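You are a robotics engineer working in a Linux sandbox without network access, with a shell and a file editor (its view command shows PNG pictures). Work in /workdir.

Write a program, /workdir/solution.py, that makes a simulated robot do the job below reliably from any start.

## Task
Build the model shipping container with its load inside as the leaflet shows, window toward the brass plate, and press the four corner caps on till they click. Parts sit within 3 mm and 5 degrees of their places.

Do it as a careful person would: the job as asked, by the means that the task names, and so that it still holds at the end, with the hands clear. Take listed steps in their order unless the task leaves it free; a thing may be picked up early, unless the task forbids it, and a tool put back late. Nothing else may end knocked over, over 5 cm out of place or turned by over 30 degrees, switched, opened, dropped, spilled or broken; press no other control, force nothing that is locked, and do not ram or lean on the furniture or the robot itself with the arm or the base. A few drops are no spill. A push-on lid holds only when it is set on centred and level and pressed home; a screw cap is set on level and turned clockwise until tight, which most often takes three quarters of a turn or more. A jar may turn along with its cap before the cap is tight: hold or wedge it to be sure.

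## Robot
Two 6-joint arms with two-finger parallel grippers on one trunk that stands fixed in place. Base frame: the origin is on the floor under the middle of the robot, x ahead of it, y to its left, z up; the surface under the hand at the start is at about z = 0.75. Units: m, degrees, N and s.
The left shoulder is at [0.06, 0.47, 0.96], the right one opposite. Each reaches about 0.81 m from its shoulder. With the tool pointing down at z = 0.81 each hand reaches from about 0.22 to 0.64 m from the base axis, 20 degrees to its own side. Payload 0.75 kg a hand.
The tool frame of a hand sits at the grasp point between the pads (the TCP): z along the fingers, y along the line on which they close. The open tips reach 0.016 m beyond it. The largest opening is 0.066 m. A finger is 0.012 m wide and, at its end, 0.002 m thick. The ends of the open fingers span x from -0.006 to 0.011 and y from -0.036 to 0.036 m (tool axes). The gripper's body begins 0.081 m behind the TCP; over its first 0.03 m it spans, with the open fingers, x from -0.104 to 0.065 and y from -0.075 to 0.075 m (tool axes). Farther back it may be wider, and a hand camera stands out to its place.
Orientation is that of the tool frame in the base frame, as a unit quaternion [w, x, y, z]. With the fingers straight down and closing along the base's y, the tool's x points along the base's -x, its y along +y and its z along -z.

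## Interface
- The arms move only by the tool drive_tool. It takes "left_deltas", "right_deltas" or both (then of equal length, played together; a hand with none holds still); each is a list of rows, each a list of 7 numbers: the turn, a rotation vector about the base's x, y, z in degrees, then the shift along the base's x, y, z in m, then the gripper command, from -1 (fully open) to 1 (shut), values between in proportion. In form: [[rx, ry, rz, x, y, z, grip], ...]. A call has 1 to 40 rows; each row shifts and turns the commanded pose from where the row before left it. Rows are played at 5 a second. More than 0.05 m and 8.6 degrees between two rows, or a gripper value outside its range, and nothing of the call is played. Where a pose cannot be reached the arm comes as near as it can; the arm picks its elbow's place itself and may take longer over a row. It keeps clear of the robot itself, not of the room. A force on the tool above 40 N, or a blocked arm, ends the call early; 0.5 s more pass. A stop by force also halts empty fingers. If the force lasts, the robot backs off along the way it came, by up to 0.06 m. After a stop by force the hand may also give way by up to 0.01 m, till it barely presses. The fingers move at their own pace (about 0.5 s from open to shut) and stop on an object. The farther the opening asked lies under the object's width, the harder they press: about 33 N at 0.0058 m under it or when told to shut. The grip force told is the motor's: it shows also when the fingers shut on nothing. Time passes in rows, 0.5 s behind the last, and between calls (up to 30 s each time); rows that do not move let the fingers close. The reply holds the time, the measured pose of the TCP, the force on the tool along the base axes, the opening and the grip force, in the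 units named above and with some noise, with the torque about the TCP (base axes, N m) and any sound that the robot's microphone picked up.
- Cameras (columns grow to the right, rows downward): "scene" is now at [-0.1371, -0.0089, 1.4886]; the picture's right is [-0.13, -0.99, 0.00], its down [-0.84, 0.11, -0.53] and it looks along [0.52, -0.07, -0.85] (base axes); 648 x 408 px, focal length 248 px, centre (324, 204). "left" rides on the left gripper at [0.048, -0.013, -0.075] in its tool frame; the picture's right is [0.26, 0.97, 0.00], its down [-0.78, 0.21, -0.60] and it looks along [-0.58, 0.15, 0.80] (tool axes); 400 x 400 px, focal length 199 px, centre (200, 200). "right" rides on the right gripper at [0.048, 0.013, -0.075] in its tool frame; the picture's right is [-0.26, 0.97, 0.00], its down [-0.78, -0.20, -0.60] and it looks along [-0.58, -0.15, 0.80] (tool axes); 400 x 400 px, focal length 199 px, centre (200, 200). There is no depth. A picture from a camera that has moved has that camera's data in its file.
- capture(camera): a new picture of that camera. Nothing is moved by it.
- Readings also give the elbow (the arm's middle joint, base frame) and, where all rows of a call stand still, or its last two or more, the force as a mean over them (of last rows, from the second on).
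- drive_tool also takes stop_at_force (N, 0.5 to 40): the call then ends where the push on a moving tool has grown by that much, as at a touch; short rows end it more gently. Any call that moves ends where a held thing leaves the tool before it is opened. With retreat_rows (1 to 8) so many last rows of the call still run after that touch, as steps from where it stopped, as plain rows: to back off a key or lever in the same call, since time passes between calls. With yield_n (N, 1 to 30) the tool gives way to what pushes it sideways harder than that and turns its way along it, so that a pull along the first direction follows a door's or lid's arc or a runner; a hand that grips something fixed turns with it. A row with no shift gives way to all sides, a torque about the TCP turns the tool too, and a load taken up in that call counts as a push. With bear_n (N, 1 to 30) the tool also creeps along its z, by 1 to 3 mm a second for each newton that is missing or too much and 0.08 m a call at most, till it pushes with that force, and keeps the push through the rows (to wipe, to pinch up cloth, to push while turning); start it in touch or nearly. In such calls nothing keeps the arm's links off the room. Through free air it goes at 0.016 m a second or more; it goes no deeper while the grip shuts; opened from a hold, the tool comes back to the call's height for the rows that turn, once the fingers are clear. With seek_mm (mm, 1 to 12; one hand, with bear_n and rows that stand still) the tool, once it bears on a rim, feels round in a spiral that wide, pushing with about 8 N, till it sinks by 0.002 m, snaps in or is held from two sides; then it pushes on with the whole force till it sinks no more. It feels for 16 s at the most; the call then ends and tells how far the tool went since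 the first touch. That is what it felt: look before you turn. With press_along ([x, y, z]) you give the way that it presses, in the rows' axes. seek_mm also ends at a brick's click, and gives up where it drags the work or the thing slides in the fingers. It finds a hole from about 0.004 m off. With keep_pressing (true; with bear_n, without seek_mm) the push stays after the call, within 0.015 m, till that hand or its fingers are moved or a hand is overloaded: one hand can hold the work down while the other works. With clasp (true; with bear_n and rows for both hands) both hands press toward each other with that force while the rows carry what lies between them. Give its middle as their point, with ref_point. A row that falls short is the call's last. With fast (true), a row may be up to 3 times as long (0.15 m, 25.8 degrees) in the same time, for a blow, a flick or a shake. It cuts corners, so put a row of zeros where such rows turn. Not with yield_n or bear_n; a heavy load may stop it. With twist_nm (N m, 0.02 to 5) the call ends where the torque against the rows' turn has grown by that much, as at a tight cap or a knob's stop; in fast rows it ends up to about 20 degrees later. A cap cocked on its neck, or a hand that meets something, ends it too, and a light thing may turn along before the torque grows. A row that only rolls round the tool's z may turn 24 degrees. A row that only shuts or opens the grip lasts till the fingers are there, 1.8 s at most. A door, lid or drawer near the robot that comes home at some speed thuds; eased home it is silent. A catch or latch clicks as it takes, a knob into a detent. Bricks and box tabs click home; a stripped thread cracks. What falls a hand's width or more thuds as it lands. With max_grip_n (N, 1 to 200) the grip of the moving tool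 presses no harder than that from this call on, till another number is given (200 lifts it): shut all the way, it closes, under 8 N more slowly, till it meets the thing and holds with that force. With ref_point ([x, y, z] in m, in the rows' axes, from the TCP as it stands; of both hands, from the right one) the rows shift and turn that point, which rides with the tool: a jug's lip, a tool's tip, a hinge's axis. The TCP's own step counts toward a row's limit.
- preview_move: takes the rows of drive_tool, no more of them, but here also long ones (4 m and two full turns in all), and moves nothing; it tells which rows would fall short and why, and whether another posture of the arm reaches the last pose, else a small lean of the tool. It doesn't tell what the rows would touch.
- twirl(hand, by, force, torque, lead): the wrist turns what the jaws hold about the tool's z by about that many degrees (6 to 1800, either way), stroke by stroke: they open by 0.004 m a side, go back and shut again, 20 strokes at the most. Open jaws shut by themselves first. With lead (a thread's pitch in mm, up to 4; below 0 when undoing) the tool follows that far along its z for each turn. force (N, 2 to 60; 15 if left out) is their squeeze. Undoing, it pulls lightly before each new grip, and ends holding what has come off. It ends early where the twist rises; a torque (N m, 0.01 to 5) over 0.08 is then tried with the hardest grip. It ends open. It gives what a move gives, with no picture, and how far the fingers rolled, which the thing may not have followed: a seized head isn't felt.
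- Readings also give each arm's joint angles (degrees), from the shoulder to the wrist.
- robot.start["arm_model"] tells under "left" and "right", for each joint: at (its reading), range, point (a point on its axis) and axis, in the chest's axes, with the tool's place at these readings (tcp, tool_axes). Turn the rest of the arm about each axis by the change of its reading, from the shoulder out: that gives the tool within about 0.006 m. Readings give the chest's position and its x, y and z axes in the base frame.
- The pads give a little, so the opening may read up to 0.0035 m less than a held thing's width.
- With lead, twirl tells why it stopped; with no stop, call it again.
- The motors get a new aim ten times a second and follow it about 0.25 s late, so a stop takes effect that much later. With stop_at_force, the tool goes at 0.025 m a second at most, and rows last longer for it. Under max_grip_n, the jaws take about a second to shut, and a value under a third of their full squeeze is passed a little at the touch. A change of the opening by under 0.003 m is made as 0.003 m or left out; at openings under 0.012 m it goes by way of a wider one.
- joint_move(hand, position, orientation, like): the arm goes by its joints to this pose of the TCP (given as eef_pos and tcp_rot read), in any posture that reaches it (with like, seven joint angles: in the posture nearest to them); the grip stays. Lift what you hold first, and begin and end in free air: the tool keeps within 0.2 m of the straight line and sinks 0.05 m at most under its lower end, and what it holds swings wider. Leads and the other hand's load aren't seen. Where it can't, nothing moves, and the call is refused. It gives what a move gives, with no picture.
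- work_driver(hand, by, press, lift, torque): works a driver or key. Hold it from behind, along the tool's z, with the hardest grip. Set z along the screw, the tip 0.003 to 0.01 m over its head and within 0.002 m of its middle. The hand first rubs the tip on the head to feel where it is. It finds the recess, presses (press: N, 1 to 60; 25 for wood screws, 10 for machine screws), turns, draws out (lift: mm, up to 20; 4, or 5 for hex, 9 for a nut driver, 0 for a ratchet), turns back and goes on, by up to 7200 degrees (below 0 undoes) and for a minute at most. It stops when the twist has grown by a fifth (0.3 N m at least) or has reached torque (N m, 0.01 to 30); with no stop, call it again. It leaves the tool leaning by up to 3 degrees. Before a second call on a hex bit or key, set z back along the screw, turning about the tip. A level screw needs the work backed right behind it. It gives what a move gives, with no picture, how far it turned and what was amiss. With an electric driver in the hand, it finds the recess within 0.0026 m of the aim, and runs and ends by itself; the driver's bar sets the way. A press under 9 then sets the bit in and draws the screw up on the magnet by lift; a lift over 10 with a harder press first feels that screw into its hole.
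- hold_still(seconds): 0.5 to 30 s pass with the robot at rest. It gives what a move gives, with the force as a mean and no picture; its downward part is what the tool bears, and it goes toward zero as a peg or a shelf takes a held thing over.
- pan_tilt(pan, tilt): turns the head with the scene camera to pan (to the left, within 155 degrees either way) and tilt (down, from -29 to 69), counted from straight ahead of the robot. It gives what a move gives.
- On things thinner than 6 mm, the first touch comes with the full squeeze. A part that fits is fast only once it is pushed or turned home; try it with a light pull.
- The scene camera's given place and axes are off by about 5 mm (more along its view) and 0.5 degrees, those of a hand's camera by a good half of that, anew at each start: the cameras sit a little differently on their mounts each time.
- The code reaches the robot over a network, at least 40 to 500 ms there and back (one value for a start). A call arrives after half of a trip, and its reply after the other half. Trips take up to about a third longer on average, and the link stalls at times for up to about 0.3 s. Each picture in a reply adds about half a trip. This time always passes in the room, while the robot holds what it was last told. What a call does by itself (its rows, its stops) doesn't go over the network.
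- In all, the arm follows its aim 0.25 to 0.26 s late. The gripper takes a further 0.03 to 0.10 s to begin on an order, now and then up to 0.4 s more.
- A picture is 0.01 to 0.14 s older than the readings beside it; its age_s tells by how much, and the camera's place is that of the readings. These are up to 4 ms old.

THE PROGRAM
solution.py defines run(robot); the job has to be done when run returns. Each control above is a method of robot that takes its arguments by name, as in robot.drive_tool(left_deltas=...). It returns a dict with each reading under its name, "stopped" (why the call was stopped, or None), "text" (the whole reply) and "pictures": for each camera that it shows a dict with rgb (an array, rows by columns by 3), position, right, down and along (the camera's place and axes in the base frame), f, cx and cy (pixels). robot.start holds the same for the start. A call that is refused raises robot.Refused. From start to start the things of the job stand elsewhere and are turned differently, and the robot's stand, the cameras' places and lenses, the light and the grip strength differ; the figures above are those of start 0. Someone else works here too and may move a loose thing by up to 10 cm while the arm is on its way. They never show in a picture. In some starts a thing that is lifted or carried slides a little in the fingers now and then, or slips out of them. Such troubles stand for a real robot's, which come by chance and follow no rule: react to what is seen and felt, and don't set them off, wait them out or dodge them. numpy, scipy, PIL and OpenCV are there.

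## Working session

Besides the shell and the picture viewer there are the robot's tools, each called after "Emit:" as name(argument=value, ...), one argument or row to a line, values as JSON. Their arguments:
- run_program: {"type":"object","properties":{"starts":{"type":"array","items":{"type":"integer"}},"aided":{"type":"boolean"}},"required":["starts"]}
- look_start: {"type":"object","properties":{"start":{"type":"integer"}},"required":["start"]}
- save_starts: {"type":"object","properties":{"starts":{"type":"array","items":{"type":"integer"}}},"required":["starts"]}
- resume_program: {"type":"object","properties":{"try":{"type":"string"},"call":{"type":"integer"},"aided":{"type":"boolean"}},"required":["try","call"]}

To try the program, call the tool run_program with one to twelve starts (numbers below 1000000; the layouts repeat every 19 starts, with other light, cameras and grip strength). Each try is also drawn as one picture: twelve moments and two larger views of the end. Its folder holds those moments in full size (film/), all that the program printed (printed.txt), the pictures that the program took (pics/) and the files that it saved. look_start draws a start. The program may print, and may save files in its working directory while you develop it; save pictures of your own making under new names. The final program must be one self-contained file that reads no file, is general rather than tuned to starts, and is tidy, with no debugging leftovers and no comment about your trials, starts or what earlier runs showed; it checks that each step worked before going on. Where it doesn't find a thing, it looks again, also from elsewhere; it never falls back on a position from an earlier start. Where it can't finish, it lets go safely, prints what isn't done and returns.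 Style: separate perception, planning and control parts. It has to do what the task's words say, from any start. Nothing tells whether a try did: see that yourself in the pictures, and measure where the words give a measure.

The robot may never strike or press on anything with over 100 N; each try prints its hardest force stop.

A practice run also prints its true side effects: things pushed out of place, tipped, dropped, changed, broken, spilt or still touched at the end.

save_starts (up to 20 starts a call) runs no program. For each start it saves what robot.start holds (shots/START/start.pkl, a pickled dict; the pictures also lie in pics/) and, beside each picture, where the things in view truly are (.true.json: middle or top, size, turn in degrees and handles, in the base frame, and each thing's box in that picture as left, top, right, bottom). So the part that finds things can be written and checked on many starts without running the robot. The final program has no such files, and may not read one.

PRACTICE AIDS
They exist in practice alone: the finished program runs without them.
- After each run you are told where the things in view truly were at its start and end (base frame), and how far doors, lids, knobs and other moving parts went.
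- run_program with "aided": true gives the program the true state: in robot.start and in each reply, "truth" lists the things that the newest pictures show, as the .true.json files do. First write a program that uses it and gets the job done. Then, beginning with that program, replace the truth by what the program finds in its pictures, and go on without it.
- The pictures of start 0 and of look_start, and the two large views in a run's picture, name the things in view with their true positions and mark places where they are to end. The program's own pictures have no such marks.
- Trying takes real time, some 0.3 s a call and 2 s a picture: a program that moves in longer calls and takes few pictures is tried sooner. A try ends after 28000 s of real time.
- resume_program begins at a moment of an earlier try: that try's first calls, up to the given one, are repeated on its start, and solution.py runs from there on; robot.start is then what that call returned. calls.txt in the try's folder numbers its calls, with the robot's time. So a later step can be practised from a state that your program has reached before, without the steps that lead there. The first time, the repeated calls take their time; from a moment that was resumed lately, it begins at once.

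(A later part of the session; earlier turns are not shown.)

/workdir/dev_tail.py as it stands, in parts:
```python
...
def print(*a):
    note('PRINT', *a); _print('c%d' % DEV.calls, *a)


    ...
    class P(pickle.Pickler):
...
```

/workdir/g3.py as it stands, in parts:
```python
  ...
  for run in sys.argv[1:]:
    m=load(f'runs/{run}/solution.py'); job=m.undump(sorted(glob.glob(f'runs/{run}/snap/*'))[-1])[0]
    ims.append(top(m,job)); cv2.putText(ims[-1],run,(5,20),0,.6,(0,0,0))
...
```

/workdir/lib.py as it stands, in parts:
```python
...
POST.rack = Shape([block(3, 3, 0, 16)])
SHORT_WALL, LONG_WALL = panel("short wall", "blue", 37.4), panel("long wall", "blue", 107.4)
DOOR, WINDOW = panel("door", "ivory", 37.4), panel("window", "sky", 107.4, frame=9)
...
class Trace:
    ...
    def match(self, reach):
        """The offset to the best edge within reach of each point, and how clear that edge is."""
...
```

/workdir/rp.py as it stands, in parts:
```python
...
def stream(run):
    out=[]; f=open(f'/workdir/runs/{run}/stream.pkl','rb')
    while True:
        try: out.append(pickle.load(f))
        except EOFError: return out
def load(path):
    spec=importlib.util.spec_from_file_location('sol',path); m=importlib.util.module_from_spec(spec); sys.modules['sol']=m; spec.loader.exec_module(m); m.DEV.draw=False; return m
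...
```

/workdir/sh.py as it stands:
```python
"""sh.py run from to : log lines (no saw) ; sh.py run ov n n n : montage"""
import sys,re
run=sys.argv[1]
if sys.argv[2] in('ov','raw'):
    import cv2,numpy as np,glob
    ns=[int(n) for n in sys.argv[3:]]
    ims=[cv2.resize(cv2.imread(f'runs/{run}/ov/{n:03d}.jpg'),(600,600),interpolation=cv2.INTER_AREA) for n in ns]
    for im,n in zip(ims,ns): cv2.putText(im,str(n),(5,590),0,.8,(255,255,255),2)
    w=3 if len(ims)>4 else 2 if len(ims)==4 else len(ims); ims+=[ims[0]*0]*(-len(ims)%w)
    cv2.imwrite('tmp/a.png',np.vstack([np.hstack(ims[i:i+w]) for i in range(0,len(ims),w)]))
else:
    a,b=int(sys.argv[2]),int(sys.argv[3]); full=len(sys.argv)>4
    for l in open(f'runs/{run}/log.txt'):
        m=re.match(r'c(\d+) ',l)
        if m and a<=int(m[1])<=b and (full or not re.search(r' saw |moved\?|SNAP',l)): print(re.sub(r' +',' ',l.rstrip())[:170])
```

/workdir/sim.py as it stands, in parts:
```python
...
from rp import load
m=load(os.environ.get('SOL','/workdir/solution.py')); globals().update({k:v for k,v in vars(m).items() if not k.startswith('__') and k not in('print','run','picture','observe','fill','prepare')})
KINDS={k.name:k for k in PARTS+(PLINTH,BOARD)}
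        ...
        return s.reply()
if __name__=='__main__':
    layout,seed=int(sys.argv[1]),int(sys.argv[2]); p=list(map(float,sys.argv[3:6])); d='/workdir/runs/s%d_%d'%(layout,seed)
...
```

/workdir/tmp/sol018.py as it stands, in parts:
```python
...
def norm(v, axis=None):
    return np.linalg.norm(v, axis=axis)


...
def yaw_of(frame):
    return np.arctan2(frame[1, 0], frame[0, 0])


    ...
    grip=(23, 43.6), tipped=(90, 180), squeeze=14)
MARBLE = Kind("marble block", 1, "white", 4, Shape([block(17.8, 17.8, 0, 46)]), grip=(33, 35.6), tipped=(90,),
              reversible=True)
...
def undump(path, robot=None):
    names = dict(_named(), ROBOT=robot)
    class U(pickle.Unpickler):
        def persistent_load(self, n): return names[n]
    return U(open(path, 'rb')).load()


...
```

```bash
cd /workdir && cat > ts.py <<'E'
"""ts.py run name from to: changes of the true pose against the plinth"""
from rp import *
S=stream(sys.argv[1]); name=sys.argv[2]; a,b=int(sys.argv[3]),int(sys.argv[4]); last={}; P=None
for c,ctl,kw,r,t in S:
    for x in t or []:
        if 'plinth' in x['name']: P=x
    for x in t or []:
        if name in x['name'] and a<=c<=b:
            an=np.radians(P['yaw']); d=np.array(x['centre'])-P['centre']; co,s=np.cos(an),np.sin(an); q=np.array([co*d[0]+s*d[1],-s*d[0]+co*d[1],d[2]])*1e3
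            if abs(q[0])>140 or abs(q[1])>70 or q[2]>70: continue
            k=tuple(np.round(q[:2]/40).astype(int)); v=np.r_[q,(x['yaw']-P['yaw']+45)%90-45,x['tilt']]
            if k not in last or np.abs(v-last[k]).max()>1.6: last[k]=v; print('c%d'%c,v.round(1))
E
for s in 24 28; do echo $s; python3 ts.py 018_start$s post 0 999; grep FILL runs/018_start$s/log.txt | awk '{printf "%s:%s ",$1,$6}'; echo; done; echo 29; python3 ts.py 018_start29 long 500 700;  python3 sh.py 018_start29 540 612 | cut -c1-120
```

```text
24
c308 [-112.5  -43.6   64.     0.     1. ]
c309 [-112.5  -43.6   29.     0.     1. ]
c310 [-112.5  -43.6    5.     0.     0. ]
c351 [-113.7   42.    62.     1.     0. ]
c352 [-113.7   42.    26.     1.     0. ]
c353 [-112.8   42.3    4.     1.     0. ]
c388 [113.7 -42.   63.    0.    0. ]
c389 [112.8 -42.3  29.    0.    0. ]
c390 [113.5 -41.    5.    0.    0. ]
c423 [111.6  43.4  67.    0.    1. ]
c424 [112.5  43.6  33.    0.    1. ]
c425 [112.5  43.6   6.    0.    0. ]
c427 [112.3  44.6   4.    0.    0. ]
c461 [-113.5  -43.9    5.     3.     0. ]
c463 [-113.5  -43.9    5.     1.     0. ]
c494 [-113.7   42.     4.    -2.     0. ]
c495 [-114.   43.    4.    1.    0.]
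c496 [112.3  44.6   5.   -2.    0. ]
c496 [-113.7   42.     4.     5.     0. ]
c520 [-112.5  -43.6    5.     4.     0. ]
c521 [-112.5  -43.6    4.     6.     0. ]
c521 [113.7 -42.    5.   -2.    0. ]
c544 [112.3  44.6   4.   -4.    0. ]
c544 [112.8 -42.3   5.    1.    0. ]
c546 [112.3  44.6   4.   -2.    0. ]
c548 [112.3  44.6   5.    0.    0. ]
c49:pallet c101:pallet c139:pallet c170:bin c196:marble c221:drum c253:bin c286:post c313:post c356:post c393:post c429:short c468:long c499:window c524:door c551:roof c591:cap c613:cap c640:cap c675:cap 
28
c547 [-111.7  -42.9   65.     0.     0. ]
c548 [-112.6  -44.    30.     0.     1. ]
c549 [-112.7  -43.     5.     0.     0. ]
c606 [-114.1   42.2   66.     1.     0. ]
c607 [-113.1   42.3   31.     1.     0. ]
c608 [-113.1   42.3    5.     1.     0. ]
c634 [112.2 -43.4  64.    0.    0. ]
c635 [113.2 -43.3  27.    1.    0. ]
c636 [112.2 -43.4   5.    0.    0. ]
c660 [111.7  42.9  63.    0.    0. ]
c661 [112.7  43.   28.    0.    0. ]
c662 [111.7  42.9   4.    0.    0. ]
c687 [-114.1   42.2    5.    -1.     0. ]
c688 [-114.1   42.2    4.    -3.     0. ]
c689 [-113.1   42.3    5.     0.     0. ]
c691 [-112.7  -43.     4.    -2.     0. ]
c691 [-113.1   42.3    4.     2.     0. ]
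c715 [-113.1   42.3    4.     8.     0. ]
c753 [114.1 -42.2   5.    0.    0. ]
c756 [-112.6  -44.     5.     0.     0. ]
c781 [113.7  43.1   5.   -1.    0. ]
c784 [114.2 -43.2   4.   -2.    0. ]
c49:pallet c139:pallet c181:pallet c402:bin c433:marble c458:drum c491:bin c512:post c552:post c611:post c639:post c665:short c694:long c721:window c761:door c788:roof c835:door 
29
c557 [ 0.1 42.4 47.   0.   1. ]
c558 [-0.9 42.3  9.   0.   0. ]
c559 [-1.  43.3  4.   0.   0. ]
c603 [-0.9 42.3 48.   0.   1. ]
c604 [-0.9 42.3 13.   0.   0. ]
c605 [-0.  43.4  4.   0.   0. ]
c540 p162 t1262 follow long wall 2 [1.8 0.86] [1.74 0.86]
c546 p162 t1272 settled 5 [-0.38 0.17 -0.27 -0.53 0.29 0.88]
c548 p164 t1272 follow long wall 2 [1.84 0.87] [1.74 0.86]
c554 p164 t1283 settled 5 [-0.4 -0.15 0. 1.56 -0.42 -1.17]
c555 p164 t1285 dip long wall [-0.44 -0.25 0.22 1.08 -0.73 -4.6 ]
c557 p164 t1292 lower long wall 0 [-0.11 -0.17 0.22 0.87 -0.49 43.43]
c558 p164 t1295 lower long wall 0 [ 0.05 0.03 -0.09 -0.27 0.38 5.31]
c559 p164 t1298 lower long wall 0 [ 0.13 0.22 0.12 -0.73 1. 1.19]
c560 p164 t1300 lower long wall 4 [ 0.13 0.29 0.08 -0.84 1.18 1.08]
c563 p165 t1304 seat long wall [ 1.35 -0.48 -0.25 -0.85 3.07 0.51] 1.440
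c568 p167 t1320 seat long wall [ 0.3 0.38 -0.17 -0.51 1.11 4.44] 5.154
c568 p167 t1320 PRINT Trouble: the long wall does not sit right.
c577 p171 t1344 found long wall 1.062 0.769 [0.41 0.01 0.82] 1.474
c577 p171 t1344 seat long wall [ 0.25 1.51 -0.6 4.44 1.5 1.6 ] 4.438
c577 p171 t1344 plan direct 0.724
c577 p171 t1344 move long wall left [0.41 0.01 0.82] 1.474 True
c583 p172 t1361 settled 1 [ 1.66 0.93 0.11 0.96 0.33 -0.93]
c586 p172 t1367 settled 2 [ 0.022 0.016 -0.212 0.746 0.324 0.363]
c587 p172 t1369 shut 3.100
c592 p174 t1382 follow long wall 2 [1.89 0.92] [1.81 0.94]
c592 p174 t1382 lined up long wall 2 [0.24 0.61 0.27 2.49 0.79 1.47]
c598 p174 t1393 settled 5 [ 0.148 0.049 -0.03 -0.707 -0.138 0.329]
c600 p176 t1393 follow long wall 2 [1.91 0.91] [1.79 0.9 ]
c601 p176 t1396 dip long wall [-0.24 -0.02 -0.05 0.19 -0.87 -5.96]
c603 p176 t1406 lower long wall 0 [-0.11 -0.21 -0.02 0.95 -0.43 45.14]
c604 p176 t1409 lower long wall 0 [ 0.02 -0.11 0.03 0.88 -0.05 10.02]
c605 p176 t1411 lower long wall 0 [ 0.09 -0.27 0.17 1.81 0.76 0.89]
c608 p177 t1415 seat long wall [1.18 0.17 0.22 1.37 3. 0.44] 0.803
c612 p179 t1424 seat long wall [ 0.14 -0.46 0.05 0.09 1.07 1.67] 2.539
c612 p179 t1424 === FILL window [ 0. -0.043 0.023] plinth [ 0.36 0.02 -1.71]
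c612 p179 t1424 plan direct 0.384
c612 p179 t1424 move window right [ 0.556 -0.242 0.797] 2.934 True
```

```bash
cd /workdir && for s in 20 22 23 24 25 26 27 28 29 30; do echo "-- $s"; grep -E "(dip|lower|miss) (long|short|window|door)" runs/018_start$s/log.txt | sed 's/  */ /g' | awk '{ $2="";$3=""; print }' | sed -E 's/ +/ /g; s/long wall/long/; s/short wall/short/' | python3 -c "
import sys,re
o=[]
for l in sys.stdin:
    m=re.match(r'(c\d+) (\w+) (\w+) ?(\d*) ?\[?(.*?)\]?\$',l.strip())
    if m[2]=='miss': o.append('MISS'); continue
    v=[float(x) for x in m[5].split()]; h=107 if m[3] in('long','window') else 37
    if m[2]=='dip': o.append('\n %s %s'%(m[1],m[3][:3]))
    o.append('%s(%.1f,%.1f|%.1f z%.1f)'%(m[4] if m[4]!='0' else '',v[4]-v[2]*h/57.3,v[4]+v[2]*h/57.3,v[0],v[5]))
print(' '.join(o).strip('\n'))"; done
```

```text
-- 20
 c433 sho (0.5,0.5|0.2 z-2.5) (0.4,0.4|-0.0 z48.6) (-0.3,-0.2|-0.1 z14.3) (-0.4,-0.2|-0.1 z0.7) 
 c463 lon (-0.5,-1.4|-0.2 z-4.0) (-1.4,-1.6|-0.3 z44.1) (-1.4,-0.9|-0.3 z8.7) (0.9,0.6|0.2 z0.3) 
 c523 win (-0.1,-0.4|0.0 z-4.1) (-0.2,-0.8|-0.2 z45.3) (-0.3,-0.1|0.1 z10.4) (1.1,0.8|0.3 z0.5) 
 c565 doo (0.3,0.1|0.2 z-3.1) (-0.4,-0.5|0.0 z44.8) (-0.1,-0.5|0.1 z9.8) (-0.5,-0.7|-0.1 z0.6)
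-- 22
 c416 sho (1.7,1.6|0.6 z-4.9) (0.6,0.7|0.1 z45.1) (0.1,-0.1|-0.0 z10.0) (-0.4,-0.7|-0.2 z0.6) 
 c459 lon (0.2,-0.3|-0.3 z-3.7) (0.1,0.7|0.0 z45.8) (-0.1,-0.0|0.1 z11.1) (0.0,0.1|0.1 z0.9) 
 c494 win (0.4,0.1|0.1 z-4.7) (-0.0,0.1|-0.1 z44.4) (-0.1,-0.5|-0.0 z9.3) (0.6,0.6|0.2 z1.1) 4(0.6,0.7|0.1 z1.1) 
 c520 doo (-0.9,-0.7|-0.5 z-3.4) (-0.1,0.1|-0.0 z46.5) (-0.3,-0.1|-0.1 z11.4) (0.4,1.0|0.1 z0.1)
-- 23
 c525 sho (0.8,0.6|0.2 z-5.2) (-0.1,-0.2|0.1 z43.5) (-0.4,-0.6|-0.1 z7.7) (-0.8,-0.7|-0.2 z0.8) 
 c555 lon (-0.5,-0.5|-0.2 z-3.7) (-0.8,-0.5|-0.1 z45.9) (-0.7,-1.2|-0.2 z8.3) (-0.3,-0.6|-0.1 z0.6) 
 c592 win (-0.5,-0.4|0.1 z-3.2) (-0.1,0.3|-0.1 z47.5) (0.4,0.5|0.0 z11.5) (1.0,1.3|0.2 z1.4) 4(0.7,0.8|0.2 z1.5) 
 c619 doo (-0.4,-0.4|-0.4 z-3.2) (0.0,-0.2|-0.1 z45.2) (-0.6,-0.6|-0.1 z9.6) (0.3,0.3|0.1 z0.9)
-- 24
 c461 sho (1.8,1.6|-0.0 z-6.1) (0.8,0.7|0.3 z44.7) (0.4,0.1|-0.0 z10.6) (0.3,0.0|0.0 z0.8) 
 c492 lon (-1.2,-1.3|-0.3 z-3.5) (-1.1,-1.2|-0.1 z45.5) (0.1,0.3|-0.2 z10.3) (1.2,1.3|0.1 z0.7) 
 c516 win (-0.7,-0.7|-0.5 z-5.0) (0.2,1.0|-0.1 z44.1) (0.7,0.5|-0.0 z7.9) (1.3,1.2|0.1 z1.2) 4(1.6,1.3|0.2 z1.1) 
 c544 doo (0.8,0.7|0.3 z-5.3) (-0.8,-0.6|0.0 z44.2) (0.3,0.4|0.1 z10.2) (-0.5,-0.5|-0.0 z0.5)
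-- 25
 c501 sho (-0.5,-0.5|0.2 z-1.6) 
 c502 sho (-0.0,0.0|0.5 z-2.7) (-1.0,-0.8|0.1 z46.2) (-0.2,-0.3|-0.2 z12.4) (-0.6,-0.5|-0.2 z1.2) 4(-1.0,-0.8|-0.1 z1.1) 
 c529 lon (-1.3,-1.9|0.1 z-2.5) (-0.3,0.0|-0.1 z49.2) (0.3,-0.1|-0.1 z13.9) (0.9,0.7|-0.1 z1.0) 4(1.1,1.0|0.1 z1.0) 
 c558 win (-0.8,-1.1|-0.6 z-2.9) (0.9,1.2|-0.0 z47.9) (0.3,0.7|0.1 z11.8) (0.8,1.4|0.4 z1.4) 4(0.8,1.4|0.3 z1.4) 
 c595 doo (0.8,0.8|0.1 z-5.3) (0.2,0.1|-0.1 z44.3) (-0.1,0.0|0.1 z9.4) (-0.7,-0.5|-0.0 z0.6)
-- 26
 c471 sho (0.6,0.4|-0.3 z-4.1) (-0.3,-0.3|-0.1 z44.8) (-0.0,0.1|0.2 z8.8) (-1.0,-0.9|-0.0 z0.0) 
 c502 lon (-1.3,-2.3|-0.7 z-5.3) (-0.7,-1.1|-0.2 z44.9) (-0.6,-0.5|-0.3 z8.9) (1.4,0.5|0.1 z1.0) 
 c545 win (-1.7,-1.3|-0.4 z-5.4) (0.0,-0.4|-0.3 z44.8) (-0.7,-0.9|0.1 z10.2) (-1.3,-0.7|0.1 z0.0) 
 c570 doo (-0.5,-0.4|0.1 z-1.1) 
 c571 doo (-0.0,0.1|0.2 z-4.1) (0.3,0.3|0.1 z43.1) (-0.2,-0.5|-0.1 z7.8) (-0.6,-0.9|-0.2 z0.7)
-- 27
 c461 sho (0.2,0.1|0.2 z-3.9) (0.5,0.2|0.0 z45.6) (0.2,0.2|0.1 z9.2) (-0.3,-0.4|0.0 z0.6) 
 c497 lon (0.3,-0.7|-0.5 z-2.9) (0.2,-0.4|-0.2 z45.5) (-0.2,-0.6|-0.1 z10.8) (0.9,-0.0|0.1 z0.9) 
 c524 win (-0.6,-0.7|-0.4 z-4.6) (-0.5,-1.1|-0.1 z43.4) (-0.7,0.3|-0.1 z8.1) (0.2,0.9|0.2 z0.7) 
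 c552 doo (0.4,0.3|-0.2 z-2.6) (0.3,0.5|0.0 z48.4) (0.1,0.2|0.1 z13.2) (-0.9,-1.1|-0.0 z0.2)
-- 28
 c687 sho (1.4,1.8|0.2 z-2.5) (1.2,1.3|0.3 z45.7) (0.0,0.2|0.1 z9.8) (-0.4,-0.2|-0.1 z0.7) 
 c713 lon (-1.0,-0.0|-0.3 z-3.9) (-0.3,-0.0|0.1 z46.5) (-0.3,0.2|0.0 z11.6) (0.4,1.0|0.2 z1.7) 4(0.5,1.0|0.2 z1.7) 
 c753 win (0.5,0.4|-0.0 z-3.1) (0.3,0.1|-0.0 z46.2) (-0.4,-0.4|-0.1 z11.3) (1.2,1.2|0.2 z2.1) 4(1.1,1.2|0.2 z2.1) 
 c781 doo (-1.0,-1.2|-0.8 z-4.8) (-0.4,-0.6|0.0 z45.5) (-0.1,0.1|-0.0 z10.4) (0.2,0.4|0.2 z0.8)
-- 29
 c511 sho (0.5,0.6|0.2 z-3.0) (-0.5,-0.6|0.0 z46.9) (-0.8,-1.0|-0.1 z12.6) (0.0,-0.2|-0.0 z0.5) 
 c555 lon (-1.1,-0.3|-0.4 z-4.6) (-0.9,-0.1|-0.1 z43.4) (0.5,0.2|0.1 z5.3) (0.8,1.2|0.1 z1.2) 4(1.0,1.3|0.1 z1.1) 
 c601 lon (-0.8,-1.0|-0.2 z-6.0) (-0.4,-0.5|-0.1 z45.1) (-0.1,0.0|0.0 z10.0) (0.4,1.1|0.1 z0.9) 
 c650 win (-0.3,-0.3|-0.1 z-6.4) (-1.0,-0.2|-0.2 z42.7) (-0.9,0.2|-0.0 z7.1) (-0.3,-0.0|-0.0 z0.5) 
 c687 doo (-0.3,-0.2|-0.1 z-2.4) (0.4,0.3|-0.0 z46.5) (-0.4,-0.6|0.1 z11.3) (1.0,1.2|0.2 z1.2) 4(1.5,1.6|0.3 z1.1)
-- 30
 c475 sho (0.6,0.5|0.2 z-3.6) (0.5,0.3|0.1 z45.4) (-0.3,-0.2|0.1 z9.2) (-0.9,-1.2|-0.1 z-0.0) 
 c519 lon (-0.4,-0.8|-0.8 z-4.7) (-0.4,-1.2|-0.2 z42.7) (-0.3,-0.2|-0.2 z6.1) (0.9,0.7|0.0 z0.6) 
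 c562 win (-1.0,-1.2|-0.8 z-4.5) (-0.7,0.0|0.0 z44.8) (-0.7,-0.8|-0.2 z8.6) (0.8,0.6|0.2 z0.8) 
 c590 doo (1.1,1.1|0.1 z-5.3) (-0.4,-0.4|-0.1 z44.4) (0.4,0.6|-0.0 z8.3) (-0.1,0.2|-0.2 z0.9)
```

```bash
cd /workdir && cat > fnd.py <<'E'
"""fnd.py run... : survey result (first snapshot) against the truth"""
import glob,sys
from rp import *
m=load(os.environ.get('SOL','/workdir/solution.py'))
KEY={'marble block':'marble','short wall':'short','long wall':'long'}
def truth(S,upto=60):
    T=[]
    for c,ctl,kw,r,t in S:
        for x in (r.get('truth') if c==0 else t) or []:
            if c<=upto and not any(x['name']==y['name'] and np.linalg.norm(np.subtract(x['centre'],y['centre']))<.012 for y in T): T.append(x)
    return T
def report(run,job,T):
    out=[]
    for th in job.belief.things:
        c=[x for x in T if KEY.get(th.kind.name,th.kind.name) in x['name']]
        if not c: out.append('%s?%s w%.2f'%(th.kind.name,(th.middle*1e3).round(),th.worth)); continue
        x=min(c,key=lambda x:np.linalg.norm(th.middle-x['centre'])); e=(th.middle-x['centre'])*1e3
        if th.kind is m.BOARD: e[2]=0
        if np.linalg.norm(e)>5 or th.kind is m.BOARD: out.append('%s%s w%.2f'%(th.kind.name,e.round(),th.worth)+(' yaw%.0f'%((m.yaw_of(th.pose)/m.DEG-x['yaw']+90)%180-90) if th.kind is m.BOARD else ''))
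    print(run,len(job.belief.things),'; '.join(out))
if __name__=='__main__':
  for run in sys.argv[1:]:
    run=run.replace('runs/',''); job,c,*_=m.undump(sorted(glob.glob(f'runs/{run}/snap/*'))[0]); report(run+' c%d'%c,job,truth(stream(run),c))
E
SOL=tmp/sol018.py python3 fnd.py runs/018_*; python3 - <<'E'
from rp import *
S=stream('018_start29'); print(max(len(t) for *_,t in S if t)); print(set(x['name'] for c,_,_,_,t in S if t and c<60 for x in t))
E
```

```text
018_start20 c49 23 board?[474. 251. 756.] w1.49; board?[ 480. -350.  756.] w1.46; roof?[568. 250. 773.] w1.89; cap?[484. 252. 769.] w1.99; cap?[ 348. -362.  769.] w1.86; cap?[ 348. -479.  769.] w1.84; cap?[ 393. -401.  769.] w1.73
018_start21 c336 21 plinth[ 6. -9. -1.] w0.00; board?[461. 331. 756.] w0.98; board?[ 484. -258.  755.] w1.49; long wall[ 7. -8. -1.] w1.56; window[ 5. -8.  2.] w1.37; bin[ 6. -8.  0.] w1.75; drum[ 6. -8. -0.] w1.50; post[ 7. -8. -0.] w1.61; post[ 7. -1. -7.] w1.51; post[ 6. -8. -0.] w1.52; door[ 7. -8. -0.] w1.53; marble block[ 6. -8. -1.] w1.83; cap?[ 349. -306.  768.] w1.81; cap?[ 353. -367.  768.] w1.81; cap?[ 481. -385.  768.] w1.67; pallet[ 6. -8. -1.] w1.83; post[  2.   1. -15.] w1.59; pallet[ -3.   1. -10.] w1.53; short wall[ 5. -3. -9.] w1.63; bin[ 12.   2. -11.] w1.55; pallet[111.  37.   3.] w1.48
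018_start22 c49 23 board?[430. 152. 756.] w1.67; board?[ 431. -439.  756.] w1.57; roof?[503. 184. 773.] w1.84; cap?[ 286. -460.  768.] w1.96; cap?[384. 162. 768.] w1.87; cap?[ 299. -393.  769.] w1.83; cap?[ 257. -550.  757.] w1.51
018_start23 c49 23 plinth[-5. -0.  0.] w0.00; board?[471. 249. 756.] w1.55; board?[ 473. -351.  756.] w1.64; roof?[583. 351. 773.] w1.92; short wall[-5. -1. -0.] w1.86; bin[-6. -1.  0.] w1.83; drum[-5. -1. -1.] w2.00; post[-5. -0.  0.] w1.72; post[-6. -1.  0.] w1.69; door[-5. -0.  0.] w1.63; cap?[ 367. -279.  769.] w1.90; cap?[ 383. -363.  768.] w1.85; cap?[ 388. -399.  768.] w1.81; cap?[422. 273. 769.] w1.79; pallet[-5. -1. -0.] w1.81
018_start24 c49 23 plinth[3. 8. 0.] w0.00; board?[432. 138. 756.] w1.25; board?[ 426. -445.  756.] w1.50; roof?[539. 165. 773.] w1.92; long wall[ 9. 10.  0.] w1.80; window[9. 9. 0.] w1.49; short wall[-1.  7. -0.] w1.81; bin[8. 7. 1.] w1.88; bin[0. 6. 0.] w1.85; drum[ 6.  5. -1.] w1.93; post[8. 7. 1.] w1.72; post[-3.  7. -0.] w1.56; post[-4.  7.  1.] w1.52; post[11.  4. -1.] w1.46; door[ 7.  8. -0.] w1.66; marble block[10.  7.  0.] w1.74; cap?[ 302. -540.  769.] w2.01; cap?[424. 139. 769.] w2.00; cap?[ 357. -491.  769.] w1.95; cap?[ 415. -278.  757.] w1.89; pallet[-2.  5. -0.] w1.97; pallet[ 7.  7. -0.] w1.87; pallet[-4.  6. -0.] w1.86
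018_start25 c66 23 plinth[-7. -1.  0.] w0.00; board?[428. 146. 756.] w1.33; board?[ 421. -451.  755.] w1.41; roof?[561. 237. 773.] w1.96; long wall[-6. -2. -0.] w1.89; short wall[-6. -1.  0.] w1.66; bin[-7. -1.  0.] w1.93; bin[-6. -1.  1.] w1.87; drum[-7. -1. -1.] w1.96; post[-7. -1.  0.] w1.75; post[-6. -0.  1.] w1.75; post[-6. -1. -0.] w1.71; post[-6. -1. -0.] w1.68; door[-6. -1. -0.] w1.62; marble block[-6. -1. -1.] w1.79; cap?[ 319. -449.  768.] w1.98; cap?[383. 126. 769.] w1.95; cap?[ 262. -522.  757.] w1.74; pallet[-7. -1.  0.] w1.90; pallet[-6. -1.  0.] w1.89; pallet[-7. -1. -0.] w1.85; cap?[ 587. -574.  758.] w1.93
018_start26 c49 23 board?[491. 241. 756.] w1.42; board?[ 478. -350.  756.] w1.77; roof?[580. 272. 774.] w1.87; cap?[470. 245. 769.] w1.98; cap?[ 369. -473.  769.] w1.93; cap?[ 392. -433.  769.] w1.90; cap?[ 412. -203.  758.] w1.80
018_start27 c49 23 board?[464. 248. 756.] w1.52; board?[ 479. -349.  756.] w1.54; roof?[600. 246. 773.] w1.81; cap?[444. 249. 769.] w1.91; cap?[ 345. -358.  769.] w1.83; cap?[ 395. -463.  769.] w1.74; cap?[ 315. -297.  758.] w1.76
018_start28 c49 23 board?[475. 152. 755.] w1.37; board?[ 478. -449.  756.] w1.52; roof?[563. 152. 773.] w1.82; cap?[ 314. -437.  758.] w1.86; cap?[422. 156. 769.] w1.76; cap?[ 380. -467.  769.] w1.73; cap?[ 317. -524.  758.] w1.75
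018_start29 c130 22 board?[488. 348. 756.] w1.39; board?[ 408. -247.  756.] w1.19; roof?[623. 432. 773.] w1.83; cap?[ 381. -372.  769.] w1.78; cap?[597. 313. 768.] w1.77; cap?[ 409. -247.  769.] w1.71
018_start30 c49 23 board?[481. 247. 755.] w1.57; board?[ 462. -361.  755.] w1.65; roof?[569. 246. 774.] w1.92; cap?[ 330. -381.  768.] w2.00; cap?[ 366. -398.  768.] w1.98; cap?[ 330. -427.  768.] w1.95; cap?[494. 287. 769.] w1.84
018_start32 c49 23 board?[481. 235. 756.] w1.45; board?[ 480. -350.  756.] w1.51; roof?[612. 233. 773.] w1.82; cap?[ 375. -370.  769.] w1.98; cap?[ 370. -426.  769.] w1.96; cap?[ 320. -469.  757.] w1.79; cap?[432. 276. 769.] w1.74
16
{'window panel', 'model plinth', 'door panel', 'model marble block', 'short ribbed wall', 'long ribbed wall', 'model pallet', 'corner post', 'model fruit bin', 'model drum'}
```

```bash
cd /workdir; wc -l src/*.py
```

```text
   125 src/00_head.py
   164 src/10_shape.py
    80 src/20_kit.py
    95 src/30_arm.py
   235 src/40_belief.py
   221 src/50_picture.py
    97 src/55_search.py
   135 src/60_sight.py
   229 src/65_find.py
   170 src/70_space.py
   195 src/75_grasp.py
   203 src/78_slide.py
   217 src/80_move.py
   261 src/85_scout.py
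   292 src/90_fit.py
   144 src/95_job.py
  2863 total
```

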